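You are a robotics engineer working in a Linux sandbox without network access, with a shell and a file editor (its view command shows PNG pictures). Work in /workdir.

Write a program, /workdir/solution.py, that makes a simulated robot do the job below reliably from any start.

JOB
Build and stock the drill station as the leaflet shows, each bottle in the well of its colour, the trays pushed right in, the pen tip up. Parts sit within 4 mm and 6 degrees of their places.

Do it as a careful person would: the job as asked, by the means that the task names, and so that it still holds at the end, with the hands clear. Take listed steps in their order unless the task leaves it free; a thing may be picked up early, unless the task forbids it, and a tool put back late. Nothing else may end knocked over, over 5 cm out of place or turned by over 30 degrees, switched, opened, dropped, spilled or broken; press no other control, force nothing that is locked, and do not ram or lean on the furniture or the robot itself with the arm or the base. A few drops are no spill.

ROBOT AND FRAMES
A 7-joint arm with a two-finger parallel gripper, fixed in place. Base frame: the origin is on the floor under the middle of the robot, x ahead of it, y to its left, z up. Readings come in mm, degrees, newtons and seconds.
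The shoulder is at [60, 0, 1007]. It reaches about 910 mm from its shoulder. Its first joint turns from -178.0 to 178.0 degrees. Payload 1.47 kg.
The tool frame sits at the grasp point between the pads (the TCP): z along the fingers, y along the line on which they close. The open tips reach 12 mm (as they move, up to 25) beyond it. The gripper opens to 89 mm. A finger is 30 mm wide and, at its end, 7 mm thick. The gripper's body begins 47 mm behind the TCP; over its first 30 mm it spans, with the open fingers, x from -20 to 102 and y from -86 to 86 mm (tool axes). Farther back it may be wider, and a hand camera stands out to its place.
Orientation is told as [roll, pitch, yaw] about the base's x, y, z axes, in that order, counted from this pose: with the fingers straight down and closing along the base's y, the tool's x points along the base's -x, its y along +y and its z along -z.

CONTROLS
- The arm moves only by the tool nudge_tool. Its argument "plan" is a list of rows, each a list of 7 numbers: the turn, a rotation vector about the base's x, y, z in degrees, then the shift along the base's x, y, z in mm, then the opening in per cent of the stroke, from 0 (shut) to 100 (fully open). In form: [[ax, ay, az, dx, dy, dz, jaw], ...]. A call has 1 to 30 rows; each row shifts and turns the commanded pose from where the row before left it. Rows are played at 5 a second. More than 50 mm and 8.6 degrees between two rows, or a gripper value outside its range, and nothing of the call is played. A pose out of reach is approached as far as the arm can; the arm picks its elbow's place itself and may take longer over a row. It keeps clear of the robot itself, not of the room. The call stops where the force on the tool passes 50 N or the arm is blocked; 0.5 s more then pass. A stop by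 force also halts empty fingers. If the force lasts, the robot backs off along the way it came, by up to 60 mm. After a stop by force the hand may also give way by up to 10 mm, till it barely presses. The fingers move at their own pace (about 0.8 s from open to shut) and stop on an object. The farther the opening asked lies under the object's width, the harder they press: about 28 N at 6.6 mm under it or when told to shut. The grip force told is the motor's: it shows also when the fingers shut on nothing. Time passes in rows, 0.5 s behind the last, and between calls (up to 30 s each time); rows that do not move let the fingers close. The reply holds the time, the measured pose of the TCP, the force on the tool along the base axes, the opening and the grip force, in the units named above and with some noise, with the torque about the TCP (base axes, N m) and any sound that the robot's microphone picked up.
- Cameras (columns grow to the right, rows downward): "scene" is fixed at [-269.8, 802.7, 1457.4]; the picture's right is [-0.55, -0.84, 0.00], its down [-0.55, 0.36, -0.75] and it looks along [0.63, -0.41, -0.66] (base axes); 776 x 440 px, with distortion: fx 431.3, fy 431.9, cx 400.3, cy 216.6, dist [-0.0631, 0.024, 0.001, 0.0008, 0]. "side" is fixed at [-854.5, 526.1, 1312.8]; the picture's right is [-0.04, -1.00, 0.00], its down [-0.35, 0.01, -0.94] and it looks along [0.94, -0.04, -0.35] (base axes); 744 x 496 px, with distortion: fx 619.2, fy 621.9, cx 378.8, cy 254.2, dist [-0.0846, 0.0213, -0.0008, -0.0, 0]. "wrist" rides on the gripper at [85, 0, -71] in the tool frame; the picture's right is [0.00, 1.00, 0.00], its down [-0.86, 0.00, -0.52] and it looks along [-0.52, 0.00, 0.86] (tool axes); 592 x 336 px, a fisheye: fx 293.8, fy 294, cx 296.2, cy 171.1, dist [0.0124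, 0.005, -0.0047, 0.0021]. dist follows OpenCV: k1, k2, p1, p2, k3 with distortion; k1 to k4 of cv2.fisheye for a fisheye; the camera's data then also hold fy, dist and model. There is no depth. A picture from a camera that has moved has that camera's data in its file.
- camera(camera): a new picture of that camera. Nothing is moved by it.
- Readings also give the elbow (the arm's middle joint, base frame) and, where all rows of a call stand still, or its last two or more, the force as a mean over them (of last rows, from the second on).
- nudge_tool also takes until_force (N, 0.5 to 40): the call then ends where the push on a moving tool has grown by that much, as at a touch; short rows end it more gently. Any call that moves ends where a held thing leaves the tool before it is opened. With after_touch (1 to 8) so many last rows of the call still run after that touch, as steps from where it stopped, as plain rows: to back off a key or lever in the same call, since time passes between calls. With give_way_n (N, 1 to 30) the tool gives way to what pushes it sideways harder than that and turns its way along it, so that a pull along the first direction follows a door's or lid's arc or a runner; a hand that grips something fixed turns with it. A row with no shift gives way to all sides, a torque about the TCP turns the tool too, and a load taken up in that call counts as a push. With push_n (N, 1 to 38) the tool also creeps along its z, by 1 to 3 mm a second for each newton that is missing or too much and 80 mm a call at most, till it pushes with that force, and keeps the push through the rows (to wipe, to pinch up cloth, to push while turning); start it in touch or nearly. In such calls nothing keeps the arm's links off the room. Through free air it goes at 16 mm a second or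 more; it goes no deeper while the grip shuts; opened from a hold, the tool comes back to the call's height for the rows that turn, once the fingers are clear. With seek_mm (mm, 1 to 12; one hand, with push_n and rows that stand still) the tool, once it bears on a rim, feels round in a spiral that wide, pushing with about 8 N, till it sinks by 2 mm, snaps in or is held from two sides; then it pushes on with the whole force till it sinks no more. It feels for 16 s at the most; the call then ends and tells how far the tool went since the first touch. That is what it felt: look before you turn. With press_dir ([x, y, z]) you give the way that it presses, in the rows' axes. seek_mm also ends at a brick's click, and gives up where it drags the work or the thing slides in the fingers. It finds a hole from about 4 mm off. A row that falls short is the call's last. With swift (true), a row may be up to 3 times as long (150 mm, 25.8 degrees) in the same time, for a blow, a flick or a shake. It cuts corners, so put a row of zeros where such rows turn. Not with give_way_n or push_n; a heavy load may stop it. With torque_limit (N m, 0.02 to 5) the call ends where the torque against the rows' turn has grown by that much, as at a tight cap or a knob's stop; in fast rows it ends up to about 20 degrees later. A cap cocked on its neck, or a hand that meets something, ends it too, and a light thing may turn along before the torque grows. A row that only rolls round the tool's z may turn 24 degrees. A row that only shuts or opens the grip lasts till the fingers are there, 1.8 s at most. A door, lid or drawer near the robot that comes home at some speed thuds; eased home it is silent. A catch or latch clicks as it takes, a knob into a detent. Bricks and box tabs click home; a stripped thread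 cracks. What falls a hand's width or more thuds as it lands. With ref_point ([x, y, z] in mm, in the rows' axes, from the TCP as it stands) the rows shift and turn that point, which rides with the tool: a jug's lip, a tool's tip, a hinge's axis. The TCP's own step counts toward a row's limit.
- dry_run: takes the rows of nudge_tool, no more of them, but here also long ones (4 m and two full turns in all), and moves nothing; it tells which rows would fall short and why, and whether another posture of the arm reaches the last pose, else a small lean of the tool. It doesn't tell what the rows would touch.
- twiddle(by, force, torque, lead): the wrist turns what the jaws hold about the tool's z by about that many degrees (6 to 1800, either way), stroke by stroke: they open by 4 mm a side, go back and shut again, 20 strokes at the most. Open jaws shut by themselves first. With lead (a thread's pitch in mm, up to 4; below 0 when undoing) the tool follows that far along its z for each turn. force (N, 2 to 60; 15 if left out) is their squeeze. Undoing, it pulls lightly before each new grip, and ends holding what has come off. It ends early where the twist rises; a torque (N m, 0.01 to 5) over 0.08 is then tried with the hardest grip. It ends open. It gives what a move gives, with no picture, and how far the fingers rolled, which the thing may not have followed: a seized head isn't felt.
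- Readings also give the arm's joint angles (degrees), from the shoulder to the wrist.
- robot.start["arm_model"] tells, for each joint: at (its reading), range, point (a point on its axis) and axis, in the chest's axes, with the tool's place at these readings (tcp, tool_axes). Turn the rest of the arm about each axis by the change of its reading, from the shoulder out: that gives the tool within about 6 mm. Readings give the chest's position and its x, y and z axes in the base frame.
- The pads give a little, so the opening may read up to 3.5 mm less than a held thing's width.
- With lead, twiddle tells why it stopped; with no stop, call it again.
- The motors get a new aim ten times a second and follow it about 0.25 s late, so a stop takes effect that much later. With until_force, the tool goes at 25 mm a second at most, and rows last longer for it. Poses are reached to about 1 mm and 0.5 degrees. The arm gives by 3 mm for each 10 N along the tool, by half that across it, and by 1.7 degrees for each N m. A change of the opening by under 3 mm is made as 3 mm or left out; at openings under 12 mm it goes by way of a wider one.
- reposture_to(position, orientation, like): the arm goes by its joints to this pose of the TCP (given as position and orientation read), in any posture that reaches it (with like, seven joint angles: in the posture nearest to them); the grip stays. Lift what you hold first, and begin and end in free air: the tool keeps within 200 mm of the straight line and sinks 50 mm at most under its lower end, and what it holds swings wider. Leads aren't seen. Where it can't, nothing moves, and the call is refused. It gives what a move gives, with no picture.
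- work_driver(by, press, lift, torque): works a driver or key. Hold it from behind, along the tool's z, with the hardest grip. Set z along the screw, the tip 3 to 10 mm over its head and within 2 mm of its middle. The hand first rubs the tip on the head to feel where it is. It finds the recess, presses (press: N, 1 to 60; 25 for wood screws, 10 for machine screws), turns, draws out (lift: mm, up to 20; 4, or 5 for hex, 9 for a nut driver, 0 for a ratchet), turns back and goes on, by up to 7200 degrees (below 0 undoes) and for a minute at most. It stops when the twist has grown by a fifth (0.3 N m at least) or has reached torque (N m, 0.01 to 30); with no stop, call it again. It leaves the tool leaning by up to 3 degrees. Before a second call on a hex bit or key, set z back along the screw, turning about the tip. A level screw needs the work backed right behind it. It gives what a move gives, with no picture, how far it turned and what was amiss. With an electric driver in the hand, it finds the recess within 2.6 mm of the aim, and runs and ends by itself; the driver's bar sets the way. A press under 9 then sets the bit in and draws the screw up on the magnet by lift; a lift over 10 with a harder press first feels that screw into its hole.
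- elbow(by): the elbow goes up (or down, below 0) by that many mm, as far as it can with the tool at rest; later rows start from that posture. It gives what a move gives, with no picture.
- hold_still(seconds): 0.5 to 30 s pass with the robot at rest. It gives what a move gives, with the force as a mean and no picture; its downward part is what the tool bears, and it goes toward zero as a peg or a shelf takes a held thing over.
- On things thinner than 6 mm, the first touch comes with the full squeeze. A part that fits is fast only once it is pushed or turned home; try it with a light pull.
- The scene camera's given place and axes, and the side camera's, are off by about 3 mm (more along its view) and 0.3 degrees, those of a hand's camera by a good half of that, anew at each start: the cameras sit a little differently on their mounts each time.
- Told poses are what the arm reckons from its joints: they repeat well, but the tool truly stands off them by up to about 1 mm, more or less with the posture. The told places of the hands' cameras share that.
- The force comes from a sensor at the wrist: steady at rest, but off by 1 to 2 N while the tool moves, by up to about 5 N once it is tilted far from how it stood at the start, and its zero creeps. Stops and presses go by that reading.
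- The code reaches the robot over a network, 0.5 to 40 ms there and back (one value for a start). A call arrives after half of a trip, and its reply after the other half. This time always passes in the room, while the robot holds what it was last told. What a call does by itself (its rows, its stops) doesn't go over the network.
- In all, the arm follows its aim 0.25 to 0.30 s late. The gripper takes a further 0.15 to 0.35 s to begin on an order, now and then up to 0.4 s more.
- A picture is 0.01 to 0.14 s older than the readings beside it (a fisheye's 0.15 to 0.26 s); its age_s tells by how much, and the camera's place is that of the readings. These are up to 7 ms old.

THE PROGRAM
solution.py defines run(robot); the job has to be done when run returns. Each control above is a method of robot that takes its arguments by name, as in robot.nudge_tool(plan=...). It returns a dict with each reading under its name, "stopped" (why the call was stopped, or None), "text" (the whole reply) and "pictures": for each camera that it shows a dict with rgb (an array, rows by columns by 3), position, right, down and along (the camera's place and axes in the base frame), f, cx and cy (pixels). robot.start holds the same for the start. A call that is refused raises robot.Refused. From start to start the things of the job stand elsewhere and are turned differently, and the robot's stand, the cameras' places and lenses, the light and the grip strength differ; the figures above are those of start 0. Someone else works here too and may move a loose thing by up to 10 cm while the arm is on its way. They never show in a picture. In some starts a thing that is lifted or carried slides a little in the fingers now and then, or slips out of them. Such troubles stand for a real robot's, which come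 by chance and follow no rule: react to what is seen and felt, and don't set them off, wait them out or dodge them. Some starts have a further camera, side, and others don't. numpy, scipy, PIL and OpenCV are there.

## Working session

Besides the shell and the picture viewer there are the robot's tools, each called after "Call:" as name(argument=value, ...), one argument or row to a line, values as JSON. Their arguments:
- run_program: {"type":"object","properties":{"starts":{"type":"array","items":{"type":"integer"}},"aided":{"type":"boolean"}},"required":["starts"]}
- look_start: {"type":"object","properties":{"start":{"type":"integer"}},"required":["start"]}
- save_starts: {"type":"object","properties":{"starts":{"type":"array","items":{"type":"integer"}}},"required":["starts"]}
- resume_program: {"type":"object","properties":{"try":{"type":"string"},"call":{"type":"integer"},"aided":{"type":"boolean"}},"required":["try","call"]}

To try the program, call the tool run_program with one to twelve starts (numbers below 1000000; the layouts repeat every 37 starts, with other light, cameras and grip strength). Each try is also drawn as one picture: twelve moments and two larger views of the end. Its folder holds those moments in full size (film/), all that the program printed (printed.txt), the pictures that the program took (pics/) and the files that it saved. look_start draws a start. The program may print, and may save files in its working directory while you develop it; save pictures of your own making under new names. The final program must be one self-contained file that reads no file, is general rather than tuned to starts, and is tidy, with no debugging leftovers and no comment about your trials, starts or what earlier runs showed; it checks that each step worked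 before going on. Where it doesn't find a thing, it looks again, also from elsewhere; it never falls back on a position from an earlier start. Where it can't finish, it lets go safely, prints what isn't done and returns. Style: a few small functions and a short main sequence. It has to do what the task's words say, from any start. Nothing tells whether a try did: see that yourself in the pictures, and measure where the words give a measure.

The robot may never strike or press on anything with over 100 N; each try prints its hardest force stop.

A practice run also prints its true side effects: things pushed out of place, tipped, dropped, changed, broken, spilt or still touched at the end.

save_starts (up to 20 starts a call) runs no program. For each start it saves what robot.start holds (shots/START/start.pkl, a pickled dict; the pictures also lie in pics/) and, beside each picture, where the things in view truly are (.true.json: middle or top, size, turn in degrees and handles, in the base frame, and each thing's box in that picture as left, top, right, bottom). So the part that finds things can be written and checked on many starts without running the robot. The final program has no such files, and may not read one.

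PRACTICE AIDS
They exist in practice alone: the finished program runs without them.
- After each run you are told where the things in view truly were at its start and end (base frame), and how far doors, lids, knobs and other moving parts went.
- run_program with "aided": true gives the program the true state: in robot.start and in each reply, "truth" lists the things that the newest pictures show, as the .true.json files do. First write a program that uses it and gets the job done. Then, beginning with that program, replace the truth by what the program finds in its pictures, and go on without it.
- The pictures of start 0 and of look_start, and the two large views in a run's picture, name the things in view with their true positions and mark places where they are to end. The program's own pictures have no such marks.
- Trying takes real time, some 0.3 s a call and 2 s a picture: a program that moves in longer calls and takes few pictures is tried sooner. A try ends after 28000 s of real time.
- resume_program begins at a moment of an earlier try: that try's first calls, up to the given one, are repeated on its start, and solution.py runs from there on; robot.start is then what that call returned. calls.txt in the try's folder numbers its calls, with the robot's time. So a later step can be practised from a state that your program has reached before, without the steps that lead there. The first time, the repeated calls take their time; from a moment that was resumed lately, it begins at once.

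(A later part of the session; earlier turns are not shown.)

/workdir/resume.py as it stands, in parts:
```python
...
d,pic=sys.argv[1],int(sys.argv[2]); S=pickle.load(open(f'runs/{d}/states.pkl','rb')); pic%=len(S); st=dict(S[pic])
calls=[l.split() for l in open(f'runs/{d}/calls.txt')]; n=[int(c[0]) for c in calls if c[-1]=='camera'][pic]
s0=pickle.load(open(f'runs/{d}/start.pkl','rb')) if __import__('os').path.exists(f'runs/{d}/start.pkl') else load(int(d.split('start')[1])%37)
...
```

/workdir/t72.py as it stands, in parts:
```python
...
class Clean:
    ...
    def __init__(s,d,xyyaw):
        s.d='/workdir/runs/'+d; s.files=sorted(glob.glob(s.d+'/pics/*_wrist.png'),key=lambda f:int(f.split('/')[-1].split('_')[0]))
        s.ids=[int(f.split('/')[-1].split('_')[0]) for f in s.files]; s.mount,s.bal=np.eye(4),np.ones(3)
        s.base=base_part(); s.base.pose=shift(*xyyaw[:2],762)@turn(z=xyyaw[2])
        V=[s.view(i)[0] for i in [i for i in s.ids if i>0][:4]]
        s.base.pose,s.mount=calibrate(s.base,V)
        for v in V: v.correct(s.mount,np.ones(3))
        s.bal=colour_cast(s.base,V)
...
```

Call:
run_program(
  starts=[1024,1025,1026,1027,1028,1029,1030,1031,1032,1033,1034,1035],
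)

```text
start 1024: the program ran to its end; ended at 1165 s after 923 calls; force stops 0; side effects: none; picture: runs/039_start1024/film.png
truly, at the start (base frame, mm): station base middle [471.0, 383.0, 751.0], turned -40.0 degrees; railed tower side middle [642.0, 263.0, 806.0], turned -45.0 degrees; railed tower side middle [684.0, 221.0, 806.0], turned -45.0 degrees; tower back middle [732.0, 173.0, 801.0], turned -45.0 degrees; tower roof middle [505.0, 96.0, 756.0], turned 80.0 degrees; blue tower tray middle [332.0, 561.0, 752.0], turned -43.0 degrees; pink tower tray middle [162.0, 506.0, 752.0], turned -43.0 degrees; yellow tower tray middle [267.0, 621.0, 752.0], turned -43.0 degrees; teal tower tray middle [271.0, 365.0, 749.0], turned 59.0 degrees; red drill bottle middle [101.0, 592.0, 771.0], turned -142.0 degrees; orange drill bottle middle [701.0, 29.0, 771.0], turned 91.0 degrees; yellow drill bottle middle [223.0, 691.0, 771.0], turned -43.0 degrees; green drill bottle middle [604.0, 49.0, 771.0], turned -40.0 degrees; teal drill bottle middle [80.0, 526.0, 771.0], turned 85.0 degrees; blue drill bottle middle [787.0, 64.0, 754.0], turned 46.0 degrees; purple drill bottle middle [654.0, 110.0, 771.0], turned -45.0 degrees
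truly, at the end (base frame, mm): station base middle [471.0, 383.0, 751.0], turned -40.0 degrees; railed tower side middle [489.0, 357.0, 806.0], turned 140.0 degrees; railed tower side middle [443.0, 396.0, 806.0], turned -40.0 degrees; tower back middle [501.0, 417.0, 801.0], turned -40.0 degrees; tower roof middle [467.0, 376.0, 866.0], turned 140.0 degrees; blue tower tray middle [459.0, 369.0, 779.0], turned -40.0 degrees; pink tower tray middle [460.0, 368.0, 800.0], turned -40.0 degrees; yellow tower tray middle [459.0, 369.0, 821.0], turned -40.0 degrees; teal tower tray middle [459.0, 369.0, 842.0], turned -40.0 degrees; red drill bottle middle [380.0, 461.0, 771.0], turned 172.0 degrees; orange drill bottle middle [415.0, 433.0, 771.0], turned 120.0 degrees; yellow drill bottle middle [530.0, 335.0, 771.0], turned -88.0 degrees; green drill bottle middle [566.0, 307.0, 771.0], turned -83.0 degrees; teal drill bottle middle [352.0, 428.0, 771.0], turned 53.0 degrees; blue drill bottle middle [386.0, 399.0, 771.0], turned 176.0 degrees; purple drill bottle middle [503.0, 300.0, 771.0], turned -2.0 degrees
not done: nothing

start 1025: the program ran to its end; ended at 1126 s after 884 calls; force stops 0; side effects: none; picture: runs/039_start1025/film.png
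truly, at the start (base frame, mm): station base middle [455.0, 2.0, 751.0], turned -88.0 degrees; railed tower side middle [540.0, -218.0, 806.0], turned -90.0 degrees; railed tower side middle [540.0, -278.0, 806.0], turned -90.0 degrees; tower back middle [540.0, -345.0, 801.0], turned -90.0 degrees; tower roof middle [405.0, -243.0, 756.0], turned -90.0 degrees; blue tower tray middle [529.0, 220.0, 752.0], turned 87.0 degrees; pink tower tray middle [358.0, 306.0, 752.0], turned -85.0 degrees; yellow tower tray middle [513.0, 320.0, 752.0], turned -85.0 degrees; teal tower tray middle [366.0, 218.0, 752.0], turned -85.0 degrees; red drill bottle middle [388.0, 415.0, 771.0], turned 83.0 degrees; orange drill bottle middle [370.0, -364.0, 771.0], turned -79.0 degrees; yellow drill bottle middle [546.0, 424.0, 771.0], turned 153.0 degrees; green drill bottle middle [320.0, -307.0, 771.0], turned 11.0 degrees; teal drill bottle middle [318.0, 383.0, 771.0], turned -85.0 degrees; blue drill bottle middle [478.0, -457.0, 754.0], turned 3.0 degrees; purple drill bottle middle [473.0, -341.0, 771.0], turned -61.0 degrees
truly, at the end (base frame, mm): station base middle [455.0, 2.0, 751.0], turned -88.0 degrees; railed tower side middle [446.0, 32.0, 806.0], turned -88.0 degrees; railed tower side middle [448.0, -29.0, 806.0], turned 92.0 degrees; tower back middle [500.0, 3.0, 801.0], turned -88.0 degrees; tower roof middle [447.0, 2.0, 866.0], turned 92.0 degrees; blue tower tray middle [436.0, 0.0, 779.0], turned -88.0 degrees; pink tower tray middle [436.0, 0.0, 800.0], turned -88.0 degrees; yellow tower tray middle [436.0, 1.0, 821.0], turned -88.0 degrees; teal tower tray middle [436.0, 0.0, 842.0], turned -88.0 degrees; red drill bottle middle [453.0, 122.0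, 771.0], turned 126.0 degrees; orange drill bottle middle [454.0, 78.0, 771.0], turned 50.0 degrees; yellow drill bottle middle [459.0, -74.0, 771.0], turned -175.0 degrees; green drill bottle middle [461.0, -118.0, 771.0], turned 129.0 degrees; teal drill bottle middle [408.0, 122.0, 771.0], turned -114.0 degrees; blue drill bottle middle [409.0, 76.0, 771.0], turned 50.0 degrees; purple drill bottle middle [414.0, -76.0, 771.0], turned -35.0 degrees
the blue bottle slipped out of the fingers
the left side has shifted in the fingers
not done: nothing

start 1026: the program ran to its end; ended at 1226 s after 993 calls; force stops 0; side effects: none; picture: runs/039_start1026/film.png
truly, at the start (base frame, mm): station base middle [389.0, 380.0, 751.0], turned -55.0 degrees; railed tower side middle [573.0, 270.0, 806.0], turned -43.0 degrees; railed tower side middle [617.0, 229.0, 806.0], turned -43.0 degrees; tower back middle [666.0, 183.0, 801.0], turned -43.0 degrees; tower roof middle [499.0, 155.0, 756.0], turned -43.0 degrees; blue tower tray middle [255.0, 548.0, 752.0], turned -45.0 degrees; pink tower tray middle [83.0, 501.0, 752.0], turned -45.0 degrees; yellow tower tray middle [219.0, 617.0, 752.0], turned -48.0 degrees; teal tower tray middle [146.0, 438.0, 752.0], turned -45.0 degrees; red drill bottle middle [33.0, 669.0, 754.0], turned -145.0 degrees; orange drill bottle middle [591.0, 27.0, 771.0], turned -43.0 degrees; yellow drill bottle middle [162.0, 712.0, 771.0], turned -153.0 degrees; green drill bottle middle [546.0, 70.0, 771.0], turned -43.0 degrees; teal drill bottle middle [-1.0, 555.0, 771.0], turned 112.0 degrees; blue drill bottle middle [660.0, 56.0, 771.0], turned 89.0 degrees; purple drill bottle middle [590.0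, 117.0, 771.0], turned -43.0 degrees
truly, at the end (base frame, mm): station base middle [389.0, 381.0, 751.0], turned -55.0 degrees; railed tower side middle [365.0, 401.0, 806.0], turned -55.0 degrees; railed tower side middle [399.0, 351.0, 806.0], turned 125.0 degrees; tower back middle [426.0, 407.0, 801.0], turned -55.0 degrees; tower roof middle [383.0, 376.0, 866.0], turned -55.0 degrees; blue tower tray middle [375.0, 370.0, 779.0], turned -55.0 degrees; pink tower tray middle [374.0, 370.0, 800.0], turned -56.0 degrees; yellow tower tray middle [374.0, 370.0, 821.0], turned -55.0 degrees; teal tower tray middle [373.0, 370.0, 842.0], turned -55.0 degrees; red drill bottle middle [321.0, 482.0, 771.0], turned -174.0 degrees; orange drill bottle middle [348.0, 444.0, 771.0], turned 122.0 degrees; yellow drill bottle middle [433.0, 319.0, 771.0], turned -35.0 degrees; green drill bottle middle [460.0, 282.0, 771.0], turned -102.0 degrees; teal drill bottle middle [284.0, 455.0, 771.0], turned 53.0 degrees; blue drill bottle middle [310.0, 418.0, 771.0], turned 105.0 degrees; purple drill bottle middle [397.0, 294.0, 771.0], turned -14.0 degrees
the orange bottle is not where it was
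the yellow bottle slipped out of the fingers
the yellow tray has shifted in the fingers
not done: nothing

start 1027: the program ran to its end; ended at 1168 s after 929 calls; force stops 0; side effects: none; picture: runs/039_start1027/film.png
truly, at the start (base frame, mm): station base middle [415.0, 323.0, 751.0], turned -40.0 degrees; railed tower side middle [607.0, 228.0, 806.0], turned -45.0 degrees; railed tower side middle [649.0, 185.0, 806.0], turned -45.0 degrees; tower back middle [697.0, 138.0, 801.0], turned -45.0 degrees; tower roof middle [529.0, 115.0, 756.0], turned -45.0 degrees; blue tower tray middle [284.0, 520.0, 752.0], turned -41.0 degrees; pink tower tray middle [115.0, 462.0, 752.0], turned -41.0 degrees; yellow tower tray middle [208.0, 580.0, 752.0], turned 136.0 degrees; teal tower tray middle [187.0, 328.0, 751.0], turned -175.0 degrees; red drill bottle middle [-6.0, 557.0, 754.0], turned -125.0 degrees; orange drill bottle middle [624.0, -93.0, 754.0], turned -118.0 degrees; yellow drill bottle middle [132.0, 643.0, 771.0], turned -71.0 degrees; green drill bottle middle [581.0, 47.0, 771.0], turned -120.0 degrees; teal drill bottle middle [34.0, 490.0, 771.0], turned -41.0 degrees; blue drill bottle middle [700.0, 51.0, 771.0], turned 53.0 degrees; purple drill bottle middle [619.0, 74.0, 771.0], turned -45.0 degrees
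truly, at the end (base frame, mm): station base middle [415.0, 323.0, 751.0], turned -40.0 degrees; railed tower side middle [387.0, 336.0, 806.0], turned -40.0 degrees; railed tower side middle [433.0, 298.0, 806.0], turned 140.0 degrees; tower back middle [445.0, 358.0, 802.0], turned -40.0 degrees; tower roof middle [410.0, 317.0, 866.0], turned -40.0 degrees; blue tower tray middle [403.0, 309.0, 779.0], turned -40.0 degrees; pink tower tray middle [403.0, 310.0, 800.0], turned -40.0 degrees; yellow tower tray middle [405.0, 310.0, 821.0], turned -40.0 degrees; teal tower tray middle [404.0, 310.0, 842.0], turned -39.0 degrees; red drill bottle middle [323.0, 402.0, 771.0], turned -96.0 degrees; orange drill bottle middle [358.0, 373.0, 771.0], turned 84.0 degrees; yellow drill bottle middle [475.0, 276.0, 771.0], turned 155.0 degrees; green drill bottle middle [509.0, 247.0, 771.0], turned -15.0 degrees; teal drill bottle middle [295.0, 368.0, 771.0], turned -69.0 degrees; blue drill bottle middle [330.0, 339.0, 771.0], turned 95.0 degrees; purple drill bottle middle [446.0, 241.0, 771.0], turned -32.0 degrees
not done: nothing

start 1028: the program ran to its end; ended at 1124 s after 916 calls; force stops 0; side effects: none; picture: runs/039_start1028/film.png
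truly, at the start (base frame, mm): station base middle [371.0, 441.0, 751.0], turned -49.0 degrees; railed tower side middle [571.0, 334.0, 806.0], turned -45.0 degrees; railed tower side middle [614.0, 291.0, 806.0], turned -45.0 degrees; tower back middle [661.0, 244.0, 801.0], turned -45.0 degrees; tower roof middle [467.0, 190.0, 756.0], turned -135.0 degrees; blue tower tray middle [248.0, 615.0, 752.0], turned -50.0 degrees; pink tower tray middle [72.0, 582.0, 752.0], turned -50.0 degrees; yellow tower tray middle [191.0, 682.0, 752.0], turned -50.0 degrees; teal tower tray middle [124.0, 463.0, 752.0], turned -125.0 degrees; red drill bottle middle [49.0, 667.0, 771.0], turned -50.0 degrees; orange drill bottle middle [591.0, 7.0, 754.0], turned -134.0 degrees; yellow drill bottle middle [133.0, 783.0, 771.0], turned 19.0 degrees; green drill bottle middle [537.0, 134.0, 771.0], turned -45.0 degrees; teal drill bottle middle [-4.0, 622.0, 771.0], turned -50.0 degrees; blue drill bottle middle [613.0, 104.0, 771.0], turned 96.0 degrees; purple drill bottle middle [608.0, 197.0, 771.0], turned 75.0 degrees
truly, at the end (base frame, mm): station base middle [371.0, 441.0, 751.0], turned -49.0 degrees; railed tower side middle [346.0, 459.0, 806.0], turned -49.0 degrees; railed tower side middle [385.0, 413.0, 806.0], turned 131.0 degrees; tower back middle [407.0, 472.0, 802.0], turned -49.0 degrees; tower roof middle [366.0, 436.0, 866.0], turned -49.0 degrees; blue tower tray middle [358.0, 431.0, 779.0], turned -49.0 degrees; pink tower tray middle [359.0, 429.0, 800.0], turned -50.0 degrees; yellow tower tray middle [359.0, 430.0, 821.0], turned -49.0 degrees; teal tower tray middle [359.0, 430.0, 842.0], turned -50.0 degrees; red drill bottle middle [295.0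, 534.0, 771.0], turned -36.0 degrees; orange drill bottle middle [324.0, 500.0, 771.0], turned -61.0 degrees; yellow drill bottle middle [423.0, 384.0, 771.0], turned 83.0 degrees; green drill bottle middle [451.0, 350.0, 771.0], turned 20.0 degrees; teal drill bottle middle [260.0, 505.0, 771.0], turned -78.0 degrees; blue drill bottle middle [290.0, 471.0, 771.0], turned 157.0 degrees; purple drill bottle middle [389.0, 355.0, 771.0], turned 88.0 degrees
the green bottle is not where it was
not done: nothing

start 1029: the program ran to its end; ended at 1044 s after 845 calls; force stops 0; side effects: none; picture: runs/039_start1029/film.png
truly, at the start (base frame, mm): station base middle [482.0, 392.0, 751.0], turned -43.0 degrees; railed tower side middle [677.0, 298.0, 806.0], turned -45.0 degrees; railed tower side middle [720.0, 256.0, 806.0], turned -45.0 degrees; tower back middle [767.0, 209.0, 801.0], turned -45.0 degrees; tower roof middle [600.0, 185.0, 756.0], turned -45.0 degrees; blue tower tray middle [355.0, 564.0, 752.0], turned -46.0 degrees; pink tower tray middle [182.0, 520.0, 752.0], turned -46.0 degrees; yellow tower tray middle [294.0, 628.0, 752.0], turned -46.0 degrees; teal tower tray middle [265.0, 382.0, 750.0], turned -124.0 degrees; red drill bottle middle [150.0, 620.0, 771.0], turned 132.0 degrees; orange drill bottle middle [665.0, 7.0, 771.0], turned 10.0 degrees; yellow drill bottle middle [254.0, 734.0, 771.0], turned 38.0 degrees; green drill bottle middle [563.0, 98.0, 771.0], turned -137.0 degrees; teal drill bottle middle [92.0, 569.0, 771.0], turned 90.0 degrees; blue drill bottle middle [760.0, 98.0, 771.0], turned 134.0 degrees; purple drill bottle middle [716.0, 159.0, 771.0], turned 162.0 degrees
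truly, at the end (base frame, mm): station base middle [482.0, 392.0, 751.0], turned -43.0 degrees; railed tower side middle [455.0, 407.0, 806.0], turned -43.0 degrees; railed tower side middle [499.0, 366.0, 806.0], turned 137.0 degrees; tower back middle [514.0, 426.0, 802.0], turned -43.0 degrees; tower roof middle [476.0, 386.0, 866.0], turned -43.0 degrees; blue tower tray middle [471.0, 379.0, 779.0], turned -43.0 degrees; pink tower tray middle [471.0, 379.0, 800.0], turned -43.0 degrees; yellow tower tray middle [469.0, 380.0, 821.0], turned -43.0 degrees; teal tower tray middle [471.0, 379.0, 842.0], turned -43.0 degrees; red drill bottle middle [396.0, 476.0, 771.0], turned 116.0 degrees; orange drill bottle middle [429.0, 445.0, 771.0], turned 83.0 degrees; yellow drill bottle middle [538.0, 342.0, 771.0], turned -6.0 degrees; green drill bottle middle [572.0, 311.0, 771.0], turned -79.0 degrees; teal drill bottle middle [365.0, 443.0, 771.0], turned 63.0 degrees; blue drill bottle middle [398.0, 412.0, 771.0], turned -165.0 degrees; purple drill bottle middle [508.0, 308.0, 771.0], turned 174.0 degrees
not done: nothing

start 1030: the program ran to its end; ended at 1412 s after 1078 calls; force stops 0; side effects: none; picture: runs/039_start1030/film.png
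truly, at the start (base frame, mm): station base middle [460.0, 382.0, 751.0], turned -45.0 degrees; railed tower side middle [642.0, 263.0, 806.0], turned -45.0 degrees; railed tower side middle [684.0, 221.0, 806.0], turned -45.0 degrees; tower back middle [732.0, 173.0, 801.0], turned -45.0 degrees; tower roof middle [564.0, 150.0, 756.0], turned -45.0 degrees; blue tower tray middle [326.0, 548.0, 752.0], turned -45.0 degrees; pink tower tray middle [154.0, 501.0, 752.0], turned -45.0 degrees; yellow tower tray middle [264.0, 610.0, 752.0], turned -45.0 degrees; teal tower tray middle [228.0, 388.0, 751.0], turned 131.0 degrees; red drill bottle middle [48.0, 612.0, 754.0], turned 54.0 degrees; orange drill bottle middle [695.0, 35.0, 771.0], turned -74.0 degrees; yellow drill bottle middle [188.0, 684.0, 771.0], turned 107.0 degrees; green drill bottle middle [608.0, 64.0, 771.0], turned -45.0 degrees; teal drill bottle middle [64.0, 529.0, 771.0], turned 125.0 degrees; blue drill bottle middle [747.0, 70.0, 771.0], turned 10.0 degrees; purple drill bottle middle [654.0, 110.0, 771.0], turned -45.0 degrees
truly, at the end (base frame, mm): station base middle [460.0, 382.0, 751.0], turned -45.0 degrees; railed tower side middle [475.0, 355.0, 806.0], turned 135.0 degrees; railed tower side middle [433.0, 398.0, 806.0], turned -45.0 degrees; tower back middle [492.0, 415.0, 802.0], turned -45.0 degrees; tower roof middle [455.0, 377.0, 866.0], turned -45.0 degrees; blue tower tray middle [447.0, 370.0, 779.0], turned -45.0 degrees; pink tower tray middle [448.0, 369.0, 800.0], turned -45.0 degrees; yellow tower tray middle [447.0, 369.0, 821.0], turned -45.0 degrees; teal tower tray middle [447.0, 370.0, 842.0], turned -45.0 degrees; red drill bottle middle [375.0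, 468.0, 771.0], turned -48.0 degrees; orange drill bottle middle [408.0, 436.0, 771.0], turned -9.0 degrees; yellow drill bottle middle [515.0, 330.0, 771.0], turned 63.0 degrees; green drill bottle middle [547.0, 298.0, 771.0], turned 16.0 degrees; teal drill bottle middle [344.0, 437.0, 771.0], turned 94.0 degrees; blue drill bottle middle [375.0, 406.0, 771.0], turned 12.0 degrees; purple drill bottle middle [483.0, 298.0, 771.0], turned 26.0 degrees
the wax pot slipped out of the fingers
the fingers missed the wax pot
the wax pot was not found
the wax pot was not found
giving up at the wax pot
not done: wax pot

start 1031: the program ran to its end; ended at 1146 s after 898 calls; force stops 0; side effects: none; picture: runs/039_start1031/film.png
truly, at the start (base frame, mm): station base middle [495.0, 415.0, 751.0], turned -41.0 degrees; railed tower side middle [677.0, 298.0, 806.0], turned -45.0 degrees; railed tower side middle [720.0, 256.0, 806.0], turned -45.0 degrees; tower back middle [767.0, 209.0, 801.0], turned -45.0 degrees; tower roof middle [600.0, 185.0, 756.0], turned -45.0 degrees; blue tower tray middle [361.0, 583.0, 752.0], turned -45.0 degrees; pink tower tray middle [199.0, 493.0, 752.0], turned -135.0 degrees; yellow tower tray middle [305.0, 631.0, 752.0], turned 135.0 degrees; teal tower tray middle [284.0, 365.0, 749.0], turned 58.0 degrees; red drill bottle middle [195.0, 612.0, 771.0], turned 139.0 degrees; orange drill bottle middle [706.0, 57.0, 771.0], turned 180.0 degrees; yellow drill bottle middle [272.0, 694.0, 771.0], turned 95.0 degrees; green drill bottle middle [563.0, 95.0, 771.0], turned 176.0 degrees; teal drill bottle middle [110.0, 602.0, 771.0], turned -118.0 degrees; blue drill bottle middle [742.0, 98.0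, 771.0], turned 75.0 degrees; purple drill bottle middle [673.0, 148.0, 771.0], turned 66.0 degrees
truly, at the end (base frame, mm): station base middle [495.0, 415.0, 751.0], turned -41.0 degrees; railed tower side middle [467.0, 429.0, 807.0], turned -41.0 degrees; railed tower side middle [512.0, 389.0, 806.0], turned 139.0 degrees; tower back middle [525.0, 451.0, 802.0], turned -41.0 degrees; tower roof middle [489.0, 409.0, 866.0], turned -41.0 degrees; blue tower tray middle [483.0, 402.0, 779.0], turned -41.0 degrees; pink tower tray middle [483.0, 402.0, 800.0], turned -41.0 degrees; yellow tower tray middle [483.0, 401.0, 821.0], turned -41.0 degrees; teal tower tray middle [484.0, 401.0, 842.0], turned -41.0 degrees; red drill bottle middle [405.0, 496.0, 771.0], turned -179.0 degrees; orange drill bottle middle [439.0, 466.0, 771.0], turned -78.0 degrees; yellow drill bottle middle [553.0, 367.0, 771.0], turned 50.0 degrees; green drill bottle middle [588.0, 338.0, 771.0], turned -95.0 degrees; teal drill bottle middle [375.0, 462.0, 771.0], turned -149.0 degrees; blue drill bottle middle [410.0, 433.0, 771.0], turned 150.0 degrees; purple drill bottle middle [524.0, 333.0, 771.0], turned 137.0 degrees
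not done: nothing

start 1032: the program ran to its end; ended at 1246 s after 973 calls; force stops 0; side effects: none; picture: runs/039_start1032/film.png
truly, at the start (base frame, mm): station base middle [409.0, 336.0, 751.0], turned -38.0 degrees; railed tower side middle [604.0, 224.0, 806.0], turned -45.0 degrees; railed tower side middle [647.0, 182.0, 806.0], turned -45.0 degrees; tower back middle [695.0, 135.0, 801.0], turned -45.0 degrees; tower roof middle [527.0, 111.0, 756.0], turned -45.0 degrees; blue tower tray middle [291.0, 513.0, 752.0], turned -45.0 degrees; pink tower tray middle [119.0, 465.0, 752.0], turned -45.0 degrees; yellow tower tray middle [228.0, 575.0, 752.0], turned -45.0 degrees; teal tower tray middle [178.0, 326.0, 751.0], turned -154.0 degrees; red drill bottle middle [56.0, 490.0, 771.0], turned 92.0 degrees; orange drill bottle middle [615.0, -19.0, 771.0], turned -45.0 degrees; yellow drill bottle middle [163.0, 680.0, 771.0], turned 167.0 degrees; green drill bottle middle [590.0, 60.0, 771.0], turned 100.0 degrees; teal drill bottle middle [8.0, 514.0, 771.0], turned -50.0 degrees; blue drill bottle middle [682.0, 7.0, 771.0], turned -15.0 degrees; purple drill bottle middle [671.0, 70.0, 771.0], turned 109.0 degrees
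truly, at the end (base frame, mm): station base middle [409.0, 336.0, 751.0], turned -38.0 degrees; railed tower side middle [428.0, 311.0, 806.0], turned 142.0 degrees; railed tower side middle [381.0, 349.0, 806.0], turned -38.0 degrees; tower back middle [437.0, 371.0, 801.0], turned -38.0 degrees; tower roof middle [405.0, 330.0, 866.0], turned 142.0 degrees; blue tower tray middle [399.0, 321.0, 779.0], turned -38.0 degrees; pink tower tray middle [397.0, 322.0, 800.0], turned -38.0 degrees; yellow tower tray middle [399.0, 321.0, 821.0], turned -38.0 degrees; teal tower tray middle [398.0, 321.0, 842.0], turned -38.0 degrees; red drill bottle middle [315.0, 412.0, 771.0], turned 135.0 degrees; orange drill bottle middle [351.0, 384.0, 771.0], turned 33.0 degrees; yellow drill bottle middle [471.0, 291.0, 771.0], turned 93.0 degrees; green drill bottle middle [506.0, 264.0, 771.0], turned -171.0 degrees; teal drill bottle middle [288.0, 377.0, 771.0], turned -89.0 degrees; blue drill bottle middle [323.0, 349.0, 771.0], turned 32.0 degrees; purple drill bottle middle [443.0, 255.0, 771.0], turned 140.0 degrees
the red bottle is not where it was
the yellow bottle slipped out of the fingers
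the yellow bottle has shifted in the fingers
the teal tray slipped out of the fingers
not done: nothing

start 1033: the program ran to its end; ended at 1258 s after 994 calls; force stops 0; side effects: none; picture: runs/039_start1033/film.png
truly, at the start (base frame, mm): station base middle [484.0, -12.0, 751.0], turned -86.0 degrees; railed tower side middle [551.0, -215.0, 806.0], turned -89.0 degrees; railed tower side middle [552.0, -275.0, 806.0], turned -89.0 degrees; tower back middle [553.0, -342.0, 801.0], turned -89.0 degrees; tower roof middle [349.0, -249.0, 756.0], turned 24.0 degrees; blue tower tray middle [518.0, 207.0, 752.0], turned -90.0 degrees; pink tower tray middle [318.0, 353.0, 752.0], turned 2.0 degrees; yellow tower tray middle [518.0, 295.0, 752.0], turned -90.0 degrees; teal tower tray middle [323.0, 189.0, 752.0], turned 23.0 degrees; red drill bottle middle [400.0, 375.0, 771.0], turned -90.0 degrees; orange drill bottle middle [379.0, -427.0, 771.0], turned -175.0 degrees; yellow drill bottle middle [531.0, 414.0, 771.0], turned 39.0 degrees; green drill bottle middle [392.0, -356.0, 771.0], turned 158.0 degrees; teal drill bottle middle [381.0, 447.0, 754.0], turned 176.0 degrees; blue drill bottle middle [494.0, -402.0, 771.0], turned 47.0 degrees; purple drill bottle middle [453.0, -334.0, 771.0], turned -89.0 degrees
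truly, at the end (base frame, mm): station base middle [484.0, -12.0, 751.0], turned -86.0 degrees; railed tower side middle [474.0, 18.0, 806.0], turned -85.0 degrees; railed tower side middle [479.0, -42.0, 806.0], turned 94.0 degrees; tower back middle [530.0, -8.0, 802.0], turned -86.0 degrees; tower roof middle [477.0, -12.0, 866.0], turned 95.0 degrees; blue tower tray middle [466.0, -12.0, 779.0], turned -85.0 degrees; pink tower tray middle [467.0, -13.0, 800.0], turned -85.0 degrees; yellow tower tray middle [468.0, -13.0, 821.0], turned -86.0 degrees; teal tower tray middle [466.0, -13.0, 842.0], turned -86.0 degrees; red drill bottle middle [477.0, 110.0, 771.0], turned -87.0 degrees; orange drill bottle middle [480.0, 65.0, 771.0], turned -88.0 degrees; yellow drill bottle middle [491.0, -87.0, 771.0], turned 73.0 degrees; green drill bottle middle [496.0, -132.0, 771.0], turned -81.0 degrees; teal drill bottle middle [433.0, 106.0, 771.0], turned 30.0 degrees; blue drill bottle middle [436.0, 61.0, 771.0], turned 106.0 degrees; purple drill bottle middle [447.0, -90.0, 771.0], turned 20.0 degrees
the yellow tray is not where it was
the yellow tray does not go in
the yellow tray does not go in
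not done: nothing

start 1034: the program ran to its end; ended at 1314 s after 1082 calls; force stops 0; side effects: none; picture: runs/039_start1034/film.png
truly, at the start (base frame, mm): station base middle [400.0, 455.0, 751.0], turned -46.0 degrees; railed tower side middle [571.0, 334.0, 806.0], turned -45.0 degrees; railed tower side middle [614.0, 291.0, 806.0], turned -45.0 degrees; tower back middle [661.0, 244.0, 801.0], turned -45.0 degrees; tower roof middle [494.0, 221.0, 756.0], turned -45.0 degrees; blue tower tray middle [269.0, 616.0, 752.0], turned -46.0 degrees; pink tower tray middle [97.0, 571.0, 752.0], turned -46.0 degrees; yellow tower tray middle [219.0, 722.0, 752.0], turned -14.0 degrees; teal tower tray middle [158.0, 508.0, 752.0], turned -46.0 degrees; red drill bottle middle [61.0, 627.0, 771.0], turned -129.0 degrees; orange drill bottle middle [607.0, 81.0, 771.0], turned -20.0 degrees; yellow drill bottle middle [103.0, 789.0, 754.0], turned 55.0 degrees; green drill bottle middle [547.0, 111.0, 771.0], turned 14.0 degrees; teal drill bottle middle [17.0, 606.0, 771.0], turned -46.0 degrees; blue drill bottle middle [627.0, 136.0, 771.0], turned -45.0 degrees; purple drill bottle middle [576.0, 165.0, 771.0], turned -57.0 degrees
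truly, at the end (base frame, mm): station base middle [400.0, 455.0, 751.0], turned -46.0 degrees; railed tower side middle [373.0, 471.0, 806.0], turned -46.0 degrees; railed tower side middle [415.0, 428.0, 806.0], turned 134.0 degrees; tower back middle [433.0, 488.0, 802.0], turned -46.0 degrees; tower roof middle [395.0, 450.0, 866.0], turned -46.0 degrees; blue tower tray middle [387.0, 443.0, 779.0], turned -47.0 degrees; pink tower tray middle [387.0, 443.0, 800.0], turned -46.0 degrees; yellow tower tray middle [387.0, 443.0, 821.0], turned -46.0 degrees; teal tower tray middle [387.0, 444.0, 842.0], turned -46.0 degrees; red drill bottle middle [317.0, 544.0, 771.0], turned -87.0 degrees; orange drill bottle middle [349.0, 511.0, 771.0], turned 72.0 degrees; yellow drill bottle middle [454.0, 403.0, 771.0], turned -36.0 degrees; green drill bottle middle [485.0, 370.0, 771.0], turned 117.0 degrees; teal drill bottle middle [285.0, 512.0, 771.0], turned 14.0 degrees; blue drill bottle middle [316.0, 480.0, 771.0], turned 35.0 degrees; purple drill bottle middle [422.0, 371.0, 771.0], turned -24.0 degrees
the yellow bottle has shifted in the fingers
the left side does not go in
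the left side does not go in
the teal tray is not where it was
not done: nothing

start 1035: the program ran to its end; ended at 2394 s after 1437 calls; force stops 0; side effects: none; picture: runs/039_start1035/film.png
truly, at the start (base frame, mm): station base middle [497.0, 429.0, 751.0], turned -46.0 degrees; railed tower side middle [681.0, 316.0, 806.0], turned -44.0 degrees; railed tower side middle [724.0, 275.0, 806.0], turned -44.0 degrees; tower back middle [772.0, 228.0, 801.0], turned -44.0 degrees; tower roof middle [605.0, 202.0, 756.0], turned -44.0 degrees; blue tower tray middle [361.0, 583.0, 752.0], turned -45.0 degrees; pink tower tray middle [190.0, 536.0, 752.0], turned -45.0 degrees; yellow tower tray middle [331.0, 702.0, 752.0], turned -29.0 degrees; teal tower tray middle [278.0, 424.0, 750.0], turned 137.0 degrees; red drill bottle middle [159.0, 619.0, 771.0], turned -45.0 degrees; orange drill bottle middle [702.0, 85.0, 771.0], turned 44.0 degrees; yellow drill bottle middle [255.0, 755.0, 771.0], turned 127.0 degrees; green drill bottle middle [549.0, 131.0, 771.0], turned 78.0 degrees; teal drill bottle middle [101.0, 602.0, 771.0], turned -11.0 degrees; blue drill bottle middle [742.0, 137.0, 771.0], turned -38.0 degrees; purple drill bottle middle [696.0, 163.0, 771.0], turned -44.0 degrees
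truly, at the end (base frame, mm): station base middle [497.0, 429.0, 751.0], turned -46.0 degrees; railed tower side middle [470.0, 446.0, 806.0], turned -46.0 degrees; railed tower side middle [512.0, 403.0, 806.0], turned 134.0 degrees; tower back middle [531.0, 462.0, 802.0], turned 134.0 degrees; tower roof middle [491.0, 425.0, 866.0], turned -45.0 degrees; blue tower tray middle [484.0, 418.0, 779.0], turned -46.0 degrees; pink tower tray middle [484.0, 418.0, 800.0], turned -46.0 degrees; yellow tower tray middle [484.0, 416.0, 821.0], turned -46.0 degrees; teal tower tray middle [483.0, 417.0, 842.0], turned -46.0 degrees; red drill bottle middle [414.0, 518.0, 771.0], turned -132.0 degrees; orange drill bottle middle [445.0, 486.0, 771.0], turned -1.0 degrees; yellow drill bottle middle [551.0, 377.0, 771.0], turned 14.0 degrees; green drill bottle middle [583.0, 345.0, 771.0], turned 19.0 degrees; teal drill bottle middle [382.0, 487.0, 771.0], turned -41.0 degrees; blue drill bottle middle [413.0, 454.0, 771.0], turned 35.0 degrees; purple drill bottle middle [519.0, 346.0, 771.0], turned -13.0 degrees
the pink tray slipped out of the fingers
the pink tray has shifted in the fingers
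the pen slipped out of the fingers
giving up at the pen
not done: pen, wax pot
```

```bash
cd /workdir
cat > strip.py <<'E'
import glob,json,numpy as np,cv2,sys
d='runs/'+sys.argv[1]; t0,t1=float(sys.argv[2]),float(sys.argv[3]); W=int(sys.argv[4]); n=1776//W
calls=[l.split() for l in open(d+'/calls.txt')]
cams=[(int(c[0]),float(c[1])) for c in calls if c[-1]=='camera']
fs=sorted(glob.glob(d+'/pics/*_wrist.png'),key=lambda f:int(f.split('/')[-1].split('_')[0]))[1:]
sel=[(f,c) for f,c in zip(fs,cams) if t0<c[1]<t1]; ims=[]
for f,c in sel:
    im=cv2.resize(cv2.imread(f),(W,W*336//592),interpolation=cv2.INTER_AREA); cv2.putText(im,'%s c%d %ds'%(f.split('/')[-1].split('_')[0],c[0],c[1]),(2,im.shape[0]-6),0,.4,(0,255,255),1); ims.append(im)
while len(ims)%n: ims.append(ims[0]*0)
cv2.imwrite(sys.argv[5],np.vstack([np.hstack(ims[i:i+n]) for i in range(0,len(ims),n)])); print(len(sel))
E
python strip.py 039_start1030 1020 1500 296 a.png; python strip.py 039_start1035 1130 1560 296 b.png; grep -v "FINAL" o87.txt; wc -l o87.txt
```

```text
42
30
(1015, 'pink bottle', 'y180', 210, -110, 170) rake rake rake rake rake rake 1350s
(1013, 'pink bottle', 'y180', 190, -100, 20) rake rake rake rake rake rake 1279s
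(1019, 'pink bottle', 'y180', 230, -120, 260) rake rake rake rake rake rake 454s
(1015, 'pink bottle', 'y180', 200, -100, 80) rake rake rake rake rake rake 498s
(1013, 'pink bottle', 'y180', 220, -130, 200) rake rake rake rake rake rake 489s
(1019, 'pink bottle', 'y180', 190, -110, 110) rake rake rake rake rake rake 499s
54 o87.txt
```

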